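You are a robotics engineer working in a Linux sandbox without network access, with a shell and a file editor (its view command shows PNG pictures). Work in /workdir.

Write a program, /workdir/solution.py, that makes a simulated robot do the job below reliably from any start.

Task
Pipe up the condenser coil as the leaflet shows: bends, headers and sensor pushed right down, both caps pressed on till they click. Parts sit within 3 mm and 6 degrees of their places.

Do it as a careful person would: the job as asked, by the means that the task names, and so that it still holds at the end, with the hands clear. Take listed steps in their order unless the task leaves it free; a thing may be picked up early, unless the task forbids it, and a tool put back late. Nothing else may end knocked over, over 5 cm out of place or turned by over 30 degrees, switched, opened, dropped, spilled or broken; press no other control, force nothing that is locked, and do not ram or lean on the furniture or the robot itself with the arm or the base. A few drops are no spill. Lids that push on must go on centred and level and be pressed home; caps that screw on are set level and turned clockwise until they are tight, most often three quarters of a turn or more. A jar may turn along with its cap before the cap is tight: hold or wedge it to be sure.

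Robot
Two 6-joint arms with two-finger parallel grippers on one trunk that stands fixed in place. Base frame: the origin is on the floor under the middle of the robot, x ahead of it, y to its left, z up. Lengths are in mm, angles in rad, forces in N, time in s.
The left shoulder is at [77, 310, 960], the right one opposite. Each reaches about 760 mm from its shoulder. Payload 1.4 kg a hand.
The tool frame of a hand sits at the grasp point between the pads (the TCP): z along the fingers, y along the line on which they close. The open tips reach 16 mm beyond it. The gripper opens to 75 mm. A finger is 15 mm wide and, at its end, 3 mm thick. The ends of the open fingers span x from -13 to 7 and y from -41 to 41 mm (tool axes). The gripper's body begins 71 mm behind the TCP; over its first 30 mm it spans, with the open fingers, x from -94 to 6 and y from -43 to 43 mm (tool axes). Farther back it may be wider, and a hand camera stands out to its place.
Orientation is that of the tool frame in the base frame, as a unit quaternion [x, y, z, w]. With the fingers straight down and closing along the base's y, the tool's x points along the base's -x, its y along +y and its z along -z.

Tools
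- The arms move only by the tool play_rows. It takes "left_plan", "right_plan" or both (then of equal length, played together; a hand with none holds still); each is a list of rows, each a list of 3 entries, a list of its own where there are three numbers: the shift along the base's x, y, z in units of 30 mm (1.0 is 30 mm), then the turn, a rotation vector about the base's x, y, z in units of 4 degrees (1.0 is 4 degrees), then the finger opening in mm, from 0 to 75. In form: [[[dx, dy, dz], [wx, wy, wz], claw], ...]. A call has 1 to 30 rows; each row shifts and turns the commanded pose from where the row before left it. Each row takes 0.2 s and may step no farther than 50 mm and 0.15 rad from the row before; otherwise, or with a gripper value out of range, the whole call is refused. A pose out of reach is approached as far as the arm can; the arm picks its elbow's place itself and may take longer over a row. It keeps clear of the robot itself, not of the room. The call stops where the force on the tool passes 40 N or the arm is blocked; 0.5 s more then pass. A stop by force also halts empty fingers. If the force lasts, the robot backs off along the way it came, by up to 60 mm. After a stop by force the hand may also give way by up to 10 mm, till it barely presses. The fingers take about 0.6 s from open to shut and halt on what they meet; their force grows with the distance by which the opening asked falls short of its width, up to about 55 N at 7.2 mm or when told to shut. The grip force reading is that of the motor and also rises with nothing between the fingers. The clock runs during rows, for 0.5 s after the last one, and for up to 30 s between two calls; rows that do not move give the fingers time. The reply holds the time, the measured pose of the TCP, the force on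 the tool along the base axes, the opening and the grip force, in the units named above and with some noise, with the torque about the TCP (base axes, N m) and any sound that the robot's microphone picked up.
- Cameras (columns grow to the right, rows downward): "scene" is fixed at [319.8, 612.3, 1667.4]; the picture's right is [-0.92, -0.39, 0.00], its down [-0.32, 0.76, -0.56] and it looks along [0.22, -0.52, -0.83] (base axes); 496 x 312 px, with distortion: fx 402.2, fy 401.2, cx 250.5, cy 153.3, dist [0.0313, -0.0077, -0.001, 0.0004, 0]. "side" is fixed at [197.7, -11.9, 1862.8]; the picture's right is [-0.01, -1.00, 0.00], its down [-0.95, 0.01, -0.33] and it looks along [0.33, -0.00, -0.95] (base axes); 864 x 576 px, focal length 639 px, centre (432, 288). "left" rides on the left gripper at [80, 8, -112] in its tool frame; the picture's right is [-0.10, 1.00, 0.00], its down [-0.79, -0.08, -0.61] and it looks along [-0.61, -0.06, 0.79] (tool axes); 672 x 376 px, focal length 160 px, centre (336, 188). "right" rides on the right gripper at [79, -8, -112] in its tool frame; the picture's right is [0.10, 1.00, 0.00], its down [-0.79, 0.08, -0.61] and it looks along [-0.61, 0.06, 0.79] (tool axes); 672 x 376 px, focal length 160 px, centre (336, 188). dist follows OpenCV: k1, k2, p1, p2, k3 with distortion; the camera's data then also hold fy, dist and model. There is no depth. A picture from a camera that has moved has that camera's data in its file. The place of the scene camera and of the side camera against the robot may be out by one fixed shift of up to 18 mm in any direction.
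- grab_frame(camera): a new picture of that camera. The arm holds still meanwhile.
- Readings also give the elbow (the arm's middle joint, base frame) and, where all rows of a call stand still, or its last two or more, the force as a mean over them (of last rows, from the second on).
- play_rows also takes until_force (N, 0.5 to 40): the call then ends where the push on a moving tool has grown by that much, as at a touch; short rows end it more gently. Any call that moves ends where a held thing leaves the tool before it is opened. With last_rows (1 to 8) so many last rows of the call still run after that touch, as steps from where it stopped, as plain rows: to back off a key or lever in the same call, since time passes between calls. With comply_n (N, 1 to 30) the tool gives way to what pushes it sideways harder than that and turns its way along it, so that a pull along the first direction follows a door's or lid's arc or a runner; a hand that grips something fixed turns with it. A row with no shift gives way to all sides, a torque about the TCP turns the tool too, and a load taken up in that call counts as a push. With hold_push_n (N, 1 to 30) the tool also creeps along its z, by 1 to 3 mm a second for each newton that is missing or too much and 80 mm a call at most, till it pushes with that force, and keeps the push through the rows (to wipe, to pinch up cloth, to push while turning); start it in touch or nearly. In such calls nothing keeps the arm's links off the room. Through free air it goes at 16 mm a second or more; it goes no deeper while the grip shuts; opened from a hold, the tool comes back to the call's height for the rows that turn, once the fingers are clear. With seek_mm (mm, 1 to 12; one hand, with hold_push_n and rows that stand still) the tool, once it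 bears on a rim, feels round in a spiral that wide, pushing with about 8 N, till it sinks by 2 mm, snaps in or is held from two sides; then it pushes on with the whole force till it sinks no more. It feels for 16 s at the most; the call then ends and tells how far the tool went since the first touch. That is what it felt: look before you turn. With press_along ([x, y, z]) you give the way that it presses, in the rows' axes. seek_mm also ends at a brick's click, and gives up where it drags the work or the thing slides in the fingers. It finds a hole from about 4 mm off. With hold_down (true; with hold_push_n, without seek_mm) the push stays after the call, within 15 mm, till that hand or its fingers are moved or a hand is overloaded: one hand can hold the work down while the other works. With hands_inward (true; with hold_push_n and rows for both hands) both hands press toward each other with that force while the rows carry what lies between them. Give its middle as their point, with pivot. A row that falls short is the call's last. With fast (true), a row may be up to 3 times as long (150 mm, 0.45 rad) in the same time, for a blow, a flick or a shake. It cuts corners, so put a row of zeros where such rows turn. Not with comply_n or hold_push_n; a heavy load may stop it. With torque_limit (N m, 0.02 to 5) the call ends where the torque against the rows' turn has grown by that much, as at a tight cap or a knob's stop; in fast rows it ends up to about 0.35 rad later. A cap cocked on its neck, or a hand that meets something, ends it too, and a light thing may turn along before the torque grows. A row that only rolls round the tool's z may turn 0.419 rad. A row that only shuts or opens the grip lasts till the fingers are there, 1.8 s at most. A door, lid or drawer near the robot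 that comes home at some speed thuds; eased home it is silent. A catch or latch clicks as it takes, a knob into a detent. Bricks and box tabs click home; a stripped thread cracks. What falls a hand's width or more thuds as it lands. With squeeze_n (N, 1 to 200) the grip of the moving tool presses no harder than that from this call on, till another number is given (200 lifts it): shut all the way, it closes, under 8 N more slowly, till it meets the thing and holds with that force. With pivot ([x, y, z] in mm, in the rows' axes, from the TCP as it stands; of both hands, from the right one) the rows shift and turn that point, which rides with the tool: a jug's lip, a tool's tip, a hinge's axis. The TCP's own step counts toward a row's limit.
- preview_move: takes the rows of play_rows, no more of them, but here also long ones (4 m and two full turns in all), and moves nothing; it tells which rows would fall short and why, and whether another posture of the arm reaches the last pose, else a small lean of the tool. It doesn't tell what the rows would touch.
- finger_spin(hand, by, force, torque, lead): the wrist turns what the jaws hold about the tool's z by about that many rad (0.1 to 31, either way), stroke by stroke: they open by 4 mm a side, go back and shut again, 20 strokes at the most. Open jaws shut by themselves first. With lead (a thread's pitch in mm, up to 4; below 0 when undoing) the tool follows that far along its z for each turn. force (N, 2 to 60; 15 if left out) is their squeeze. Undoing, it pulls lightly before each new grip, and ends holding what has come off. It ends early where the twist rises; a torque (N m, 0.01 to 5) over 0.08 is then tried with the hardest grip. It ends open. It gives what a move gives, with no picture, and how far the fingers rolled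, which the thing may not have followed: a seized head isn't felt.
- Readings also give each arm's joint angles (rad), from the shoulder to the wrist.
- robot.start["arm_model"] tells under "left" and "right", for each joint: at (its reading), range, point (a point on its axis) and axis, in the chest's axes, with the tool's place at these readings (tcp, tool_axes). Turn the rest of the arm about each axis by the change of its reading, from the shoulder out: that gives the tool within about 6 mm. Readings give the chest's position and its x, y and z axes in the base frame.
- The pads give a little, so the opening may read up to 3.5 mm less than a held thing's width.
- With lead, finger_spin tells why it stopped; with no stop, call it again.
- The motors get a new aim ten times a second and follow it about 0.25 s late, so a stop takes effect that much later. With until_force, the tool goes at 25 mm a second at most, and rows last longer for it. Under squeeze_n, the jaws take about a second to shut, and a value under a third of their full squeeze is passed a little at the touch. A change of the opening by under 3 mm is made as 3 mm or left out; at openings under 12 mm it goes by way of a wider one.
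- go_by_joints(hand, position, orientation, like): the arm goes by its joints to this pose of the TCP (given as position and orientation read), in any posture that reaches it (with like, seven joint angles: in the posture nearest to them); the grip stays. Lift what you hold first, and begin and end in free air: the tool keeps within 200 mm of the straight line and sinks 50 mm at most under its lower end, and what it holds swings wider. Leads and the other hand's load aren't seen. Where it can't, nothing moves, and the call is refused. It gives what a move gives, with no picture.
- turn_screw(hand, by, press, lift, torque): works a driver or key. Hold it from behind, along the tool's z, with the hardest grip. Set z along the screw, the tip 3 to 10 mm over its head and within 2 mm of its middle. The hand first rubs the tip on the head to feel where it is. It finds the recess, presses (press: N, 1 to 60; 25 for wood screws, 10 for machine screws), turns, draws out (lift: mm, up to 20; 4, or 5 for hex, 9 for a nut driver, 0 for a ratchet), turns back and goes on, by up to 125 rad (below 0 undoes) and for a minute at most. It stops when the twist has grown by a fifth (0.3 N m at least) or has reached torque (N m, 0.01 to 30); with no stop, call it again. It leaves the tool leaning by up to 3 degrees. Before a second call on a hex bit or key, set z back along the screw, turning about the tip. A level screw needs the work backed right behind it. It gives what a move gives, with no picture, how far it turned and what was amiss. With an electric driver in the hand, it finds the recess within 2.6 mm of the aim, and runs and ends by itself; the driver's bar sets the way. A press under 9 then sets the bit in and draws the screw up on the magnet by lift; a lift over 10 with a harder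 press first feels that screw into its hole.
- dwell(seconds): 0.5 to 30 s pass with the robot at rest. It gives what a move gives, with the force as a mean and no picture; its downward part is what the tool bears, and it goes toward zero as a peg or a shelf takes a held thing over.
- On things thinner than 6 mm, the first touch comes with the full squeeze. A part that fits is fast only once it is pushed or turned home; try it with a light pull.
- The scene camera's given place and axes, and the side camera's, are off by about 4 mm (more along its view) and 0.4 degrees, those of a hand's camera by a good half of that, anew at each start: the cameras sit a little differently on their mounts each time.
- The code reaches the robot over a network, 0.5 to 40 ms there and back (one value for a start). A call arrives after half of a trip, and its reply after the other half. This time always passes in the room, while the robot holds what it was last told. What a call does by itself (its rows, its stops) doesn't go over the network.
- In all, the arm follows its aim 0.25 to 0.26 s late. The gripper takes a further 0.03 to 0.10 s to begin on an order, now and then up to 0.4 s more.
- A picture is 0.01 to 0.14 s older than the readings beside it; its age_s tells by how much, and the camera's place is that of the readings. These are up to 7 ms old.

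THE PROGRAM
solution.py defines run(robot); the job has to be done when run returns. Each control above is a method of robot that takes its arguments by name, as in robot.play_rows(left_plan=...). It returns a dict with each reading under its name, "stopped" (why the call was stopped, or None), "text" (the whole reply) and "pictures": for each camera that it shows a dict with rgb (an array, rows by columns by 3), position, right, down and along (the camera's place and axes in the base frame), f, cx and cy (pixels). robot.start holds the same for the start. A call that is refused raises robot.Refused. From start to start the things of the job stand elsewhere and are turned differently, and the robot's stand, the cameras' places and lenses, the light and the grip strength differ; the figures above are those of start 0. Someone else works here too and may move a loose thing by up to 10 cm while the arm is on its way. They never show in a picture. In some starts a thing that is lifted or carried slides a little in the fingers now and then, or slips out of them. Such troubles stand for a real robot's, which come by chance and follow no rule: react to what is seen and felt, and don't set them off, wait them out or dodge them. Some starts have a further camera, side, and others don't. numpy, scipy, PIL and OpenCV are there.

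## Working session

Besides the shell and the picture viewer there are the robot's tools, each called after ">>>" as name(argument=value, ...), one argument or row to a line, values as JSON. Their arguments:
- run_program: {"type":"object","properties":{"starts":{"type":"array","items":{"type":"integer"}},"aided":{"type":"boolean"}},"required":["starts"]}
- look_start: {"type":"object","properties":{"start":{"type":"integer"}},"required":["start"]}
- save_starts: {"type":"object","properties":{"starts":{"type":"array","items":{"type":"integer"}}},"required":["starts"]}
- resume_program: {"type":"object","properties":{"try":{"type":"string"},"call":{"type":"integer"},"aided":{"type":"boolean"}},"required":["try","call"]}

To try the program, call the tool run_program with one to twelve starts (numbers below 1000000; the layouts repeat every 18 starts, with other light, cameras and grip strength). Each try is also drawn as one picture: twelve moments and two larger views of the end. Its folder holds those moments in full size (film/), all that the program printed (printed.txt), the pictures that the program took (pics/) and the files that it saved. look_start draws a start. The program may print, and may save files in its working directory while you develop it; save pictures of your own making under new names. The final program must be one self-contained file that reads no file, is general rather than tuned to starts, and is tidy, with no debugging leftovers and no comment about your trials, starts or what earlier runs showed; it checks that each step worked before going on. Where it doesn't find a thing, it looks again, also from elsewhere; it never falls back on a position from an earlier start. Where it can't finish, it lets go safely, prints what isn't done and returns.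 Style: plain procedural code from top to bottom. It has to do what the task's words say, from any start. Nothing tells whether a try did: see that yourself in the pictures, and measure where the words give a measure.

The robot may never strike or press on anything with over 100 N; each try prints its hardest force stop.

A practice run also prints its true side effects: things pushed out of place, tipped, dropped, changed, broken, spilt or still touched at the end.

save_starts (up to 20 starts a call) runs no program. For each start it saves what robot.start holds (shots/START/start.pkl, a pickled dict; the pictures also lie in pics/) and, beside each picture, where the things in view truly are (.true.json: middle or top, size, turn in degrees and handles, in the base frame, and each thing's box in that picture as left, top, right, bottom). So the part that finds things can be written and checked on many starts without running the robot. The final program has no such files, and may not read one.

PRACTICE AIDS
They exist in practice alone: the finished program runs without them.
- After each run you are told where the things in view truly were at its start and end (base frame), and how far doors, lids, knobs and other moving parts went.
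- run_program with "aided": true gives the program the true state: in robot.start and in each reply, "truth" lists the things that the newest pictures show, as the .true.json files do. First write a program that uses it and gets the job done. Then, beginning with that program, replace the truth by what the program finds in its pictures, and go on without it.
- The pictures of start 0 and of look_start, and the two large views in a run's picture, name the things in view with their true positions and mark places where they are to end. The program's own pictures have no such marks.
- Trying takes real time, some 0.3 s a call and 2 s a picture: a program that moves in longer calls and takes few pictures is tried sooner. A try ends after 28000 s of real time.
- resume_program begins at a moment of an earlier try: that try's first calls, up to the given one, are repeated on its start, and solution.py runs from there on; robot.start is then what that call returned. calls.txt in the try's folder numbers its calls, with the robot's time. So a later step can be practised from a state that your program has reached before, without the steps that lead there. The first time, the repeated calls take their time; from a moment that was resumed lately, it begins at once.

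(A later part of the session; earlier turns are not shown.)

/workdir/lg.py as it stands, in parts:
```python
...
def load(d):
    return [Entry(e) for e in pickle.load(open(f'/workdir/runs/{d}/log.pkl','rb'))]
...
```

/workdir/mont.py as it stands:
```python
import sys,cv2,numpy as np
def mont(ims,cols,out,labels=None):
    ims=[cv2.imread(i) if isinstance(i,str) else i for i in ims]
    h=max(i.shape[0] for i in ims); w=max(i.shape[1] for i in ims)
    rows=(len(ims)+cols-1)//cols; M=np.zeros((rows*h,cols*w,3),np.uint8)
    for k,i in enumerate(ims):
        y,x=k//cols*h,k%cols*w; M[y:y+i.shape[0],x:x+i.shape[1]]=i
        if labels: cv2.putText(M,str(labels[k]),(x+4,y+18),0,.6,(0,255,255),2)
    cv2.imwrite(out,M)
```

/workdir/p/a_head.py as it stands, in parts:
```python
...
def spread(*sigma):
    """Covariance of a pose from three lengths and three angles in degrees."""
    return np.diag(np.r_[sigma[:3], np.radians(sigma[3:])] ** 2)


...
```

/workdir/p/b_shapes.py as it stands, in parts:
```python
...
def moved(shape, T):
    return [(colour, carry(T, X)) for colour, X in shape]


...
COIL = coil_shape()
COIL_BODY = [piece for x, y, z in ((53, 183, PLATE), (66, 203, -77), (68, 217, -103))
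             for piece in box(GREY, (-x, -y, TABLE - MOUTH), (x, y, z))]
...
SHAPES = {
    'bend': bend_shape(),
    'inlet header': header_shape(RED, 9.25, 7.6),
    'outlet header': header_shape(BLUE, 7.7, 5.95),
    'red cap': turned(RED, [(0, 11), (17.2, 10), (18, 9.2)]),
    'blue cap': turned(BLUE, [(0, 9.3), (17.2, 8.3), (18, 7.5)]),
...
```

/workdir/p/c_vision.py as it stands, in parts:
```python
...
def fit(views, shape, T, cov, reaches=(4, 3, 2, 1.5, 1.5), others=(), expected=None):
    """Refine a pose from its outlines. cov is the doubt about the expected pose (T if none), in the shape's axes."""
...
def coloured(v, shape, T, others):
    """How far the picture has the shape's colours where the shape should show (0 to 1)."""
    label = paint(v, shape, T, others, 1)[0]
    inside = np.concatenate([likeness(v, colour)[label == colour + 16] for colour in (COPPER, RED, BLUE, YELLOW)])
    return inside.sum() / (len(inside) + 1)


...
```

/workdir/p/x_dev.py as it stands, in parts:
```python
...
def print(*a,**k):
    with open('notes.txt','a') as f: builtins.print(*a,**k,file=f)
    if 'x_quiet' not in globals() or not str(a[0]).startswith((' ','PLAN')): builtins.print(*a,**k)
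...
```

View /workdir/v/a.png

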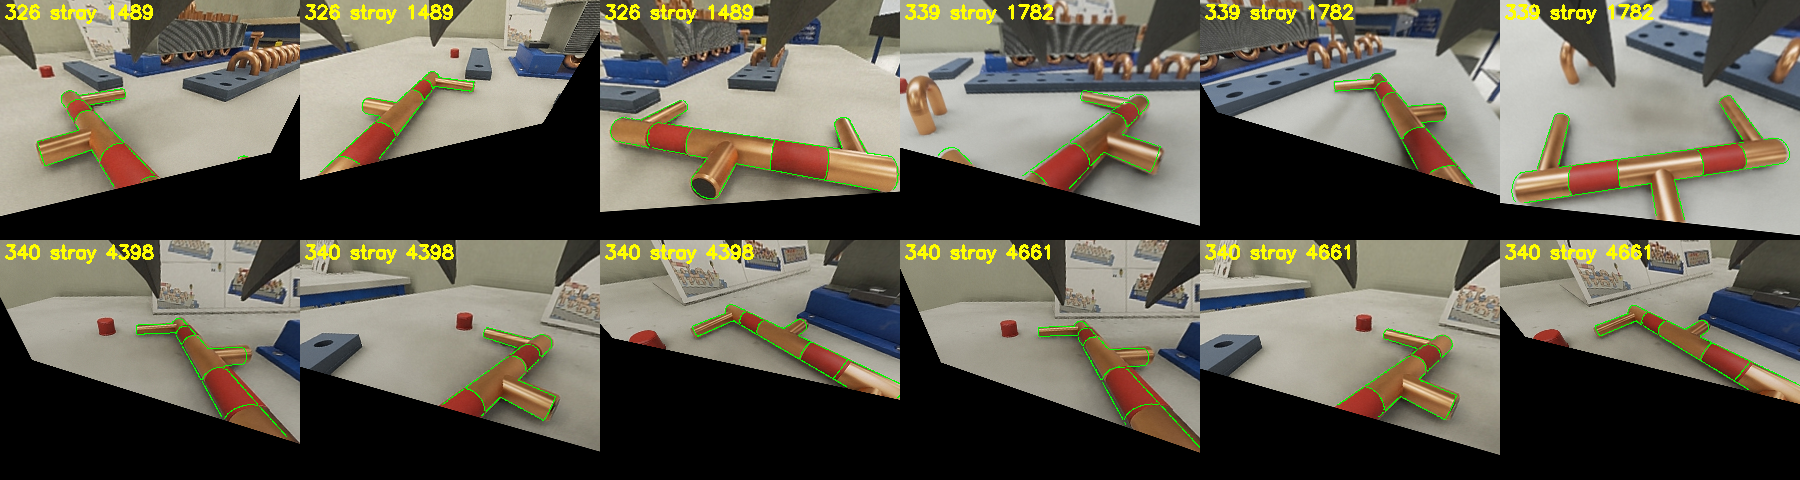

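```bash
cd /workdir && cat > t73.py <<'E'
from lg import *
import glob,collections
KEY={'bend':'bend','inlet header':'inlet','outlet header':'outlet','red cap':'red','blue cap':'blue','sensor':'coil sensor'}
out=[]
for d in sorted(glob.glob('runs/048_*'))+['runs/045_start296']:
    d=d[5:]; notes=[l.split() for l in open(f'runs/{d}/notes.txt') if l.startswith('    stray')]
    L=load(d); E=[e for e in L if e['tag']=='stray']
    G=[]
    for e in E:
        if G and G[-1][0]['time']==e['time'] and len(G[-1])<3 and np.allclose(G[-1][0]['Tp'],e['Tp']): G[-1].append(e)
        else: G.append([e])
    for g in G:
        e=g[0]; T=e['Tp']; kind=e['kind']; oth=[x for k,t in e['parts'] if t is not None for x in moved(SHAPES[k],t)]+moved(COIL+COIL_BODY,e['coil'])+e['fixtures']
        V=[x['v'] for x in g]
        j=fit(V,SHAPES[kind],T,spread(.1,.1,.1,.1,.1,.1),(1.5,),oth)
        F=[fit([v],SHAPES[kind],T,spread(1,1,1,.5,.5,.5),(3,2,1.5),oth) for v in V]
        s=sum(f.count for f in F)/max(sum(f.points for f in F),1)
        c=np.mean([coloured(v,SHAPES[kind],T,oth) for v in V])
        sh=np.array([655 if e['coil'][0,3]>630 else 605,round((e['coil'][1,3])/50)*50,0])-e['coil'][:3,3]*[1,1,0]
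        tr=[t for t in (e['truth'] or []) if KEY[kind] in t['name'] and 'holder' not in t['name'] and ('cap' in t['name'])==('cap' in kind)]
        X=np.vstack([X for _,X in moved(SHAPES[kind],T)]); mid=(X.min(0)+X.max(0))/2+sh
        err=min([np.linalg.norm(mid-t['centre']) for t in tr],default=99)
        out.append((kind,round(err),round(j.score,2),round(s,2),round(float(c),2),j.count,d[-3:],round(e['time'])))
for o in sorted(out,key=lambda o:(o[1]>12,o[0],o[3])): print(*o)
E
python3 t73.py | awk '{printf "%s%s", $0, (NR%3?"  |  ":"\n")}'
```

```text
bend 2 0.38 0.4 0.62 441 334 3660  |  bend 4 0.37 0.44 0.67 419 334 294  |  bend 4 0.42 0.45 0.67 491 334 3631
bend 5 0.44 0.46 0.59 210 334 938  |  bend 4 0.41 0.47 0.69 470 334 589  |  bend 4 0.41 0.47 0.68 470 334 899
bend 4 0.43 0.47 0.68 489 334 2803  |  bend 4 0.43 0.47 0.68 487 334 2833  |  bend 4 0.44 0.47 0.69 500 334 3334
bend 7 0.4 0.48 0.67 183 334 603  |  bend 4 0.36 0.48 0.69 416 334 1201  |  bend 4 0.43 0.48 0.69 490 334 1657
bend 4 0.43 0.48 0.69 491 334 3073  |  bend 6 0.51 0.57 0.65 265 334 1215  |  bend 6 0.54 0.57 0.65 279 334 2033
bend 6 0.53 0.57 0.61 258 334 2816  |  bend 6 0.46 0.58 0.83 552 334 2018  |  bend 5 0.53 0.61 0.67 260 334 3645
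bend 1 0.67 0.72 0.78 280 340 286  |  bend 3 0.69 0.74 0.83 520 339 818  |  bend 2 0.69 0.75 0.76 658 334 918
bend 1 0.74 0.76 0.78 814 337 925  |  bend 1 0.76 0.8 0.75 719 325 276  |  bend 2 0.5 0.8 0.72 454 333 285
bend 4 0.74 0.81 0.84 850 339 1222  |  bend 3 0.77 0.82 0.81 568 337 507  |  bend 2 0.74 0.82 0.9 855 337 590
bend 7 0.65 0.82 0.92 733 340 4852  |  bend 5 0.55 0.83 0.85 607 330 294  |  bend 8 0.61 0.83 0.92 686 340 5464
bend 1 0.68 0.84 0.7 616 333 580  |  bend 1 0.84 0.84 0.69 614 334 1180  |  bend 7 0.6 0.84 0.91 672 340 5110
bend 1 0.68 0.85 0.78 540 326 284  |  bend 8 0.58 0.85 0.91 660 340 4592  |  bend 8 0.59 0.85 0.91 652 340 6186
bend 7 0.64 0.86 0.91 715 340 4321  |  bend 8 0.61 0.86 0.92 689 340 5777  |  bend 5 0.85 0.87 0.89 656 333 1040
bend 1 0.76 0.88 0.76 400 334 3087  |  bend 5 0.65 0.89 0.92 696 330 461  |  bend 5 0.86 0.89 0.85 945 334 1168
bend 5 0.51 0.9 0.87 369 326 919  |  bend 1 0.77 0.9 0.76 410 334 2546  |  bend 2 0.88 0.9 0.92 1087 339 472
bend 4 0.88 0.9 0.78 419 340 1913  |  bend 7 0.89 0.91 0.93 978 330 1841  |  bend 1 0.89 0.91 0.76 473 334 3347
bend 2 0.88 0.91 0.76 477 339 346  |  bend 1 0.9 0.91 0.82 507 340 2215  |  bend 1 0.88 0.92 0.88 1014 325 353
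bend 4 0.82 0.92 0.93 995 330 1664  |  bend 4 0.88 0.92 0.93 1024 333 563  |  bend 5 0.77 0.92 0.89 698 340 1129
bend 1 0.82 0.92 0.92 950 340 2763  |  bend 6 0.64 0.92 0.91 697 340 4050  |  bend 1 0.68 0.93 0.93 781 330 1392
bend 1 0.81 0.93 0.94 967 330 1460  |  bend 0 0.76 0.93 0.9 847 330 1752  |  bend 7 0.84 0.93 0.9 971 330 2194
bend 8 0.66 0.93 0.91 746 330 2419  |  bend 7 0.79 0.93 0.92 913 330 2920  |  bend 5 0.77 0.93 0.92 859 333 675
bend 2 0.9 0.93 0.93 1075 333 1169  |  bend 6 0.83 0.94 0.91 886 330 1115  |  bend 6 0.76 0.94 0.91 841 330 1927
bend 7 0.77 0.94 0.9 999 330 3234  |  bend 2 0.77 0.94 0.92 884 340 1221  |  bend 1 0.7 0.95 0.92 820 340 2553
blue cap 1 0.72 0.81 0.96 293 330 2946  |  blue cap 2 0.73 0.82 0.93 323 340 5808  |  blue cap 0 0.85 0.85 0.8 165 339 2596
blue cap 1 0.81 0.86 0.8 149 339 2447  |  blue cap 1 0.87 0.86 0.8 171 339 3300  |  blue cap 1 0.84 0.88 0.93 374 326 2147
blue cap 1 0.8 0.88 0.89 301 326 2218  |  blue cap 1 0.9 0.88 0.8 162 339 3016  |  blue cap 1 0.89 0.9 0.81 177 339 2768
blue cap 1 0.88 0.91 0.8 168 339 3546  |  blue cap 2 0.85 0.95 0.74 244 337 1682  |  inlet header 11 0.61 0.61 0.67 779 340 1875
inlet header 11 0.62 0.62 0.66 792 340 2169  |  inlet header 6 0.42 0.63 0.72 734 340 849  |  inlet header 11 0.62 0.63 0.65 749 340 1101
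inlet header 11 0.64 0.64 0.66 817 340 2518  |  inlet header 11 0.63 0.65 0.66 799 340 1583  |  inlet header 11 0.63 0.65 0.66 804 340 3240
inlet header 11 0.65 0.67 0.7 845 340 2728  |  inlet header 6 0.47 0.71 0.81 951 339 1621  |  inlet header 3 0.7 0.71 0.82 972 339 1647
inlet header 4 0.7 0.72 0.78 1255 326 1378  |  inlet header 2 0.58 0.72 0.9 1457 326 1489  |  inlet header 4 0.41 0.72 0.86 953 340 4398
inlet header 11 0.72 0.73 0.79 1205 340 3058  |  inlet header 10 0.55 0.76 0.86 1477 339 1782  |  inlet header 3 0.42 0.76 0.86 1016 340 4661
inlet header 2 0.5 0.77 0.88 1200 326 1651  |  inlet header 2 0.5 0.77 0.88 1196 326 1670  |  inlet header 9 0.53 0.77 0.88 1525 339 1943
inlet header 9 0.53 0.77 0.88 1508 339 1961  |  inlet header 9 0.53 0.77 0.87 1515 339 1985  |  inlet header 10 0.68 0.78 0.86 1712 340 3528
inlet header 9 0.58 0.79 0.86 1418 340 3999  |  inlet header 4 0.5 0.79 0.91 1089 340 5259  |  inlet header 10 0.69 0.8 0.87 1778 340 3627
inlet header 2 0.59 0.81 0.91 1325 340 4928  |  inlet header 9 0.65 0.82 0.87 1572 340 3437  |  inlet header 2 0.73 0.82 0.91 1600 340 4822
inlet header 2 0.62 0.82 0.91 1375 340 5179  |  inlet header 3 0.66 0.82 0.91 1455 340 5429  |  inlet header 2 0.69 0.83 0.91 1472 340 4285
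inlet header 2 0.74 0.83 0.91 1593 340 4555  |  inlet header 2 0.73 0.83 0.91 1625 340 5084  |  inlet header 2 0.76 0.83 0.91 1683 340 5743
inlet header 2 0.77 0.84 0.91 1717 340 6151  |  inlet header 1 0.83 0.84 0.77 978 296 1752  |  sensor 1 0.77 0.83 0.94 335 337 2007
sensor 2 0.86 0.89 0.93 436 334 1716  |  sensor 2 0.9 0.89 0.93 446 334 3751  |  sensor 1 0.71 0.91 0.93 355 334 2074
sensor 1 0.89 0.91 0.94 456 334 3191  |  sensor 1 0.9 0.91 0.94 463 334 3454  |  sensor 2 0.8 0.92 0.92 466 334 1247
sensor 1 0.91 0.92 0.93 465 334 2934  |  sensor 1 0.86 0.93 0.94 432 334 2659  |  sensor 1 0.91 0.93 0.89 542 339 3322
sensor 2 0.64 0.93 0.95 337 339 3570  |  sensor 3 0.7 0.96 0.95 349 326 2573  |  bend 52 0.08 0.08 0.08 73 334 2047
bend 35 0.1 0.09 0.28 108 334 1686  |  bend 112 0.11 0.11 0.13 140 340 2806  |  bend 39 0.13 0.13 0.31 153 334 3363
bend 27 0.17 0.17 0.37 163 334 310  |  bend 27 0.15 0.17 0.4 148 334 954  |  bend 28 0.19 0.19 0.38 187 334 3102
bend 28 0.18 0.2 0.41 191 334 2563  |  bend 34 0.19 0.2 0.37 199 334 2847  |  bend 133 0.19 0.2 0.33 160 340 934
bend 43 0.2 0.22 0.09 166 334 1672  |  bend 14 0.22 0.23 0.67 238 334 2532  |  bend 16 0.17 0.28 0.61 209 334 619
bend 22 0.28 0.3 0.29 134 340 2200  |  bend 111 0.27 0.32 0.6 195 340 917  |  bend 25 0.32 0.33 0.35 227 340 2784
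bend 343 0.48 0.48 0.28 170 339 826  |  bend 29 0.54 0.72 0.81 533 340 900  |  bend 58 0.63 0.76 0.74 827 340 652
blue cap 631 0.0 0.0 0.0 0 334 2596  |  blue cap 650 0.0 0.0 0.0 0 334 2879  |  blue cap 634 0.0 0.0 0.0 0 334 3128
blue cap 634 0.0 0.0 0.0 0 334 3394  |  blue cap 636 0.0 0.0 0.0 0 334 3691  |  blue cap 835 0.13 0.12 0.22 44 334 3423
blue cap 835 0.16 0.16 0.18 54 334 3146  |  blue cap 944 0.13 0.16 0.17 55 334 3160  |  blue cap 835 0.16 0.16 0.23 57 334 3720
blue cap 836 0.17 0.17 0.18 56 334 2612  |  blue cap 950 0.22 0.22 0.17 82 334 2628  |  inlet header 184 0.05 0.05 0.05 150 340 4021
inlet header 77 0.08 0.09 0.1 241 340 597  |  inlet header 105 0.1 0.11 0.15 175 340 828  |  inlet header 17 0.26 0.3 0.43 612 340 4122
inlet header 29 0.3 0.32 0.39 435 340 618  |  inlet header 26 0.48 0.5 0.56 516 340 3042  |  inlet header 103 0.6 0.62 0.56 387 296 1583
inlet header 100 0.62 0.63 0.54 393 296 1719  |  
```

```bash
cd /workdir; ls; wc -l p/*.py; cat mk.sh; cat ed.py
```

```text
__pycache__
coil0.json
crop.py
dev0.py
e1.py
e2.py
e3.py
e4.py
e5.py
e6.py
e7.py
e8.py
ed.py
kin0.py
ld.py
lg.py
mk.sh
mock.py
mont.py
notes.txt
p
p_old10
p_old11
p_old5
p_old6
p_old7
p_old8
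p_old9
pics
pl.py
plot.py
runs
shots
shp.py
solution.py
src
start0
t1.py
t10.py
t11.py
t12.py
t13.py
t14.py
t15.py
t16.py
t17.py
t18.py
t19.py
t2.py
t20.py
t21.py
t22.py
t23.py
t24.py
t25.py
t26.py
t27.py
t28.py
t29.py
t3.py
t30.py
t31.py
t32.py
t33.py
t34.py
t35.py
t36.py
t37.py
t38.py
t39.py
t4.py
t40.py
t41.py
t42.py
t43.py
t44.py
t45.py
t46.py
t47.py
t48.py
t49.py
t5.py
t50.py
t51.py
t52.py
t53.py
t54.py
t55.py
t56.py
t57.py
t58.py
t59.py
t6.py
t60.py
t61.py
t62.py
t63.py
t64.py
t65.py
t66.py
t67.py
t68.py
t69.py
t7.py
t70.py
t71.py
t72.py
t73.py
t8.py
t9.py
v
    82 p/a_head.py
    89 p/b_shapes.py
   195 p/c_vision.py
   247 p/d_arm.py
   210 p/e_move.py
   307 p/f_survey.py
   215 p/g_grasp.py
   370 p/h_work.py
   101 p/i_rake.py
   165 p/k_job.py
   112 p/x1.py
     2 p/x10.py
    20 p/x11.py
     1 p/x11a.py
    27 p/x12.py
    23 p/x13.py
    21 p/x2.py
    52 p/x3.py
    58 p/x4.py
    21 p/x5.py
    65 p/x6.py
    10 p/x7.py
    12 p/x8.py
    33 p/x9.py
     1 p/x9a.py
    19 p/x_dev.py
    25 p/x_lib.py
  2483 total
#!/bin/sh
cd /workdir/p && cat [a-w]_*.py "$@" > ../solution.py && python3 -m py_compile ../solution.py
s=None; name=None
def edit(f):
    global s,name
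    if name: open(name,'w').write(s)
    name=f
    if f: s=open(f).read()
def sub(a,b,new):
    global s
    i=s.index(a); j=s.index(b,i) if b else len(s)
    s=s[:i]+new+s[j:]
def rep(a,b):
    global s
    assert a in s,a
    s=s.replace(a,b)
```

```bash
cd /workdir; cat p/a_head.py p/b_shapes.py
```

```text
"""Pipe up the condenser coil: bends, headers, caps and sensor, in the leaflet's order.

Lengths are in mm and poses are 4x4 matrices. Everything is reckoned in a world frame that is tied to the
coil: each hand picture that shows the coil also refines a model of how that arm differs from its readings.
"""
from types import SimpleNamespace

import cv2
import numpy as np
from scipy import ndimage
from scipy.spatial.transform import Rotation

S = SimpleNamespace()  # the robot, its last readings, the arms' state and the things found


class Trouble(Exception):
    """A step did not work, so things have to be looked at afresh."""


# ---------------------------------------------------------------- poses

def frame(R=np.eye(3), p=(0, 0, 0)):
    T = np.eye(4)
    T[:3, :3], T[:3, 3] = R, p
    return T


def turn(axis, angle):
    c, s = np.cos(angle), np.sin(angle)
    rows = {'x': [[1, 0, 0], [0, c, -s], [0, s, c]], 'y': [[c, 0, s], [0, 1, 0], [-s, 0, c]],
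            'z': [[c, -s, 0], [s, c, 0], [0, 0, 1]]}
    return np.array(rows[axis])


def at(x, y, z, yaw=0):
    return frame(turn('z', np.radians(yaw)), (x, y, z))


def up(z):
    return frame(p=(0, 0, z))


def inv(T):
    return frame(T[:3, :3].T, -T[:3, :3].T @ T[:3, 3])


def carry(T, X):
    return np.asarray(X, float) @ T[:3, :3].T + T[:3, 3]


def twist(v):
    return frame(Rotation.from_rotvec(v[3:]).as_matrix(), v[:3])


def untwist(T):
    return np.r_[T[:3, 3], Rotation.from_matrix(T[:3, :3]).as_rotvec()]


def adjoint(T):
    """Turns a small twist in the axes of T into the same motion in the axes that T is given in."""
    R = T[:3, :3]
    return np.block([[R, np.cross(T[:3, 3], R.T).T], [np.zeros((3, 3)), R]])


def spread(*sigma):
    """Covariance of a pose from three lengths and three angles in degrees."""
    return np.diag(np.r_[sigma[:3], np.radians(sigma[3:])] ** 2)


def yaw_of(T):
    return np.degrees(np.arctan2(T[1, 0], T[0, 0]))


def leaning(T, angle):
    """T leant towards the robot about its own origin."""
    return frame(turn('y', np.radians(-angle)) @ T[:3, :3], T[:3, 3])


def lean_of(T):
    return np.degrees(np.arccos(np.clip(T[2, 2], -1, 1)))


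# ---------------------------------------------------------------- shapes: lists of (colour, corners of a convex piece)

GREY, COPPER, RED, BLUE, YELLOW, BLACK, SLATE, HIDDEN = range(8)
COLOUR = np.array([[150, 150, 146], [150, 98, 58], [165, 42, 42], [45, 95, 175], [190, 175, 30],
                   [50, 50, 50], [75, 90, 110], [60, 60, 60]], float)
TABLE, MOUTH, BLOCK = 740.0, 853.5, 755.0  # heights of the table, the coil's tube mouths and the holders
PITCH, ROW, PLATE = 38.1, 33.0, -17.9
MOUTHS = np.array([[(1 - row) * ROW, (3.75 - col - (row == 1) / 2) * PITCH, 0] for row in range(3) for col in range(8)])
WELL = np.array([30.1, -167.0, 5.2])
RINGS = [(RED, MOUTHS[0]), (RED, MOUTHS[4]), (BLUE, MOUTHS[19]), (BLUE, MOUTHS[23]), (YELLOW, WELL * [1, 1, 0])]


def ring(centre, radius, axis=(0, 0, 1), n=28):
    axis = np.array(axis, float)
    u = np.cross(axis, [0, 1, 0] if abs(axis[1]) < 0.9 else [1, 0, 0])
    u /= np.linalg.norm(u)
    t = np.arange(n) * 2 * np.pi / n
    return np.add(centre, 1.004 * radius * (np.outer(np.cos(t), u) + np.outer(np.sin(t), np.cross(axis, u))))


def loft(colour, sections):
    return [(colour, np.vstack(pair)) for pair in zip(sections, sections[1:])]


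def turned(colour, profile, origin=(0, 0, 0), axis=(0, 0, 1)):
    return loft(colour, [ring(np.add(origin, np.multiply(axis, z)), r, axis) for z, r in profile])


def box(colour, low, high):
    return [(colour, np.array([[x, y, z] for x in (low[0], high[0]) for y in (low[1], high[1])
                               for z in (low[2], high[2])], float))]


def moved(shape, T):
    return [(colour, carry(T, X)) for colour, X in shape]


def coil_shape():
    shape = [(colour, ring(centre + [0, 0, PLATE], 13.3)) for colour, centre in RINGS]
    for centre in MOUTHS:
        shape += turned(COPPER, [(0, 8.55), (-2.8, 7.12), (-13.4, 7.12), (PLATE, 6.05)], centre)
    return shape + turned(COPPER, [(0, 5.4), (PLATE - WELL[2], 5.4)], WELL)


def bend_shape():
    r, half, straight = 6.0, PITCH / 2, 17.6
    arc = [ring((half * np.cos(a), 0, straight + half * np.sin(a)), r, (-np.sin(a), 0, np.cos(a)))
           for a in np.linspace(0, np.pi, 13)]
    return loft(COPPER, [ring((half, 0, 0), r)] + arc + [ring((-half, 0, 0), r)])


def header_shape(colour, r, stub):
    shape = turned(COPPER, [(60, stub), (75, stub), (95, stub)])
    for s in (1, -1):
        shape += turned(COPPER, [(1.1, 6.05), (15, 6.05), (35, 6.05), (60, 6.05)], (s * 2 * PITCH, 0, 0))
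        for paint, stations in ((COPPER, (0, 13, 27.3)), (colour, (27.3, 42, 57.1)), (COPPER, (57.1, 72, 88.8))):
            shape += turned(paint, [(s * x, r) for x in stations], (0, 0, 60), (1, 0, 0))
    return shape


FINGER = np.array([[16, 3, -8, 3.5, 3], [0, 4.4, -21, 5.6, 5.5], [-28, 6, -43, 14, 10], [-52, 7, -69, 24, 16],
                   [-60, 7, -94, 26, 16]])  # z, front x, back x, thickness at the front and at the back


def gripper_shape(opening):
    y = opening / 2
    shape = box(HIDDEN, (-94, -43, -90), (6, 43, -60)) + box(HIDDEN, (-100, -y - 30, -62), (6, y + 30, -51))
    for s in (1, -1):
        shape += loft(BLACK, [np.array([[f, s * y, z], [f, s * (y + t), z], [b, s * (y + u), z], [b, s * y, z]])
                              for z, f, b, t, u in FINGER[:4]])
    return shape + turned(HIDDEN, [(-85, 30), (-150, 30)], (-44, 0, 0))


COIL = coil_shape()
COIL_BODY = [piece for x, y, z in ((53, 183, PLATE), (66, 203, -77), (68, 217, -103))
             for piece in box(GREY, (-x, -y, TABLE - MOUTH), (x, y, z))]
LEAFLET = box(GREY, (135, -200, TABLE - MOUTH), (400, 235, 100))
CAPS = {'inlet header': 'red cap', 'outlet header': 'blue cap'}
SHAPES = {
    'bend': bend_shape(),
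    'inlet header': header_shape(RED, 9.25, 7.6),
    'outlet header': header_shape(BLUE, 7.7, 5.95),
    'red cap': turned(RED, [(0, 11), (17.2, 10), (18, 9.2)]),
    'blue cap': turned(BLUE, [(0, 9.3), (17.2, 8.3), (18, 7.5)]),
    'sensor': (turned(GREY, [(0, 3), (24.9, 3)]) + turned(YELLOW, [(24.9, 6.2), (26.2, 7.55), (45.4, 7.55), (46.7, 6.2)])
               + turned(BLACK, [(46.7, 4.7), (53.1, 4.7), (53.7, 4.1)])),
}
```

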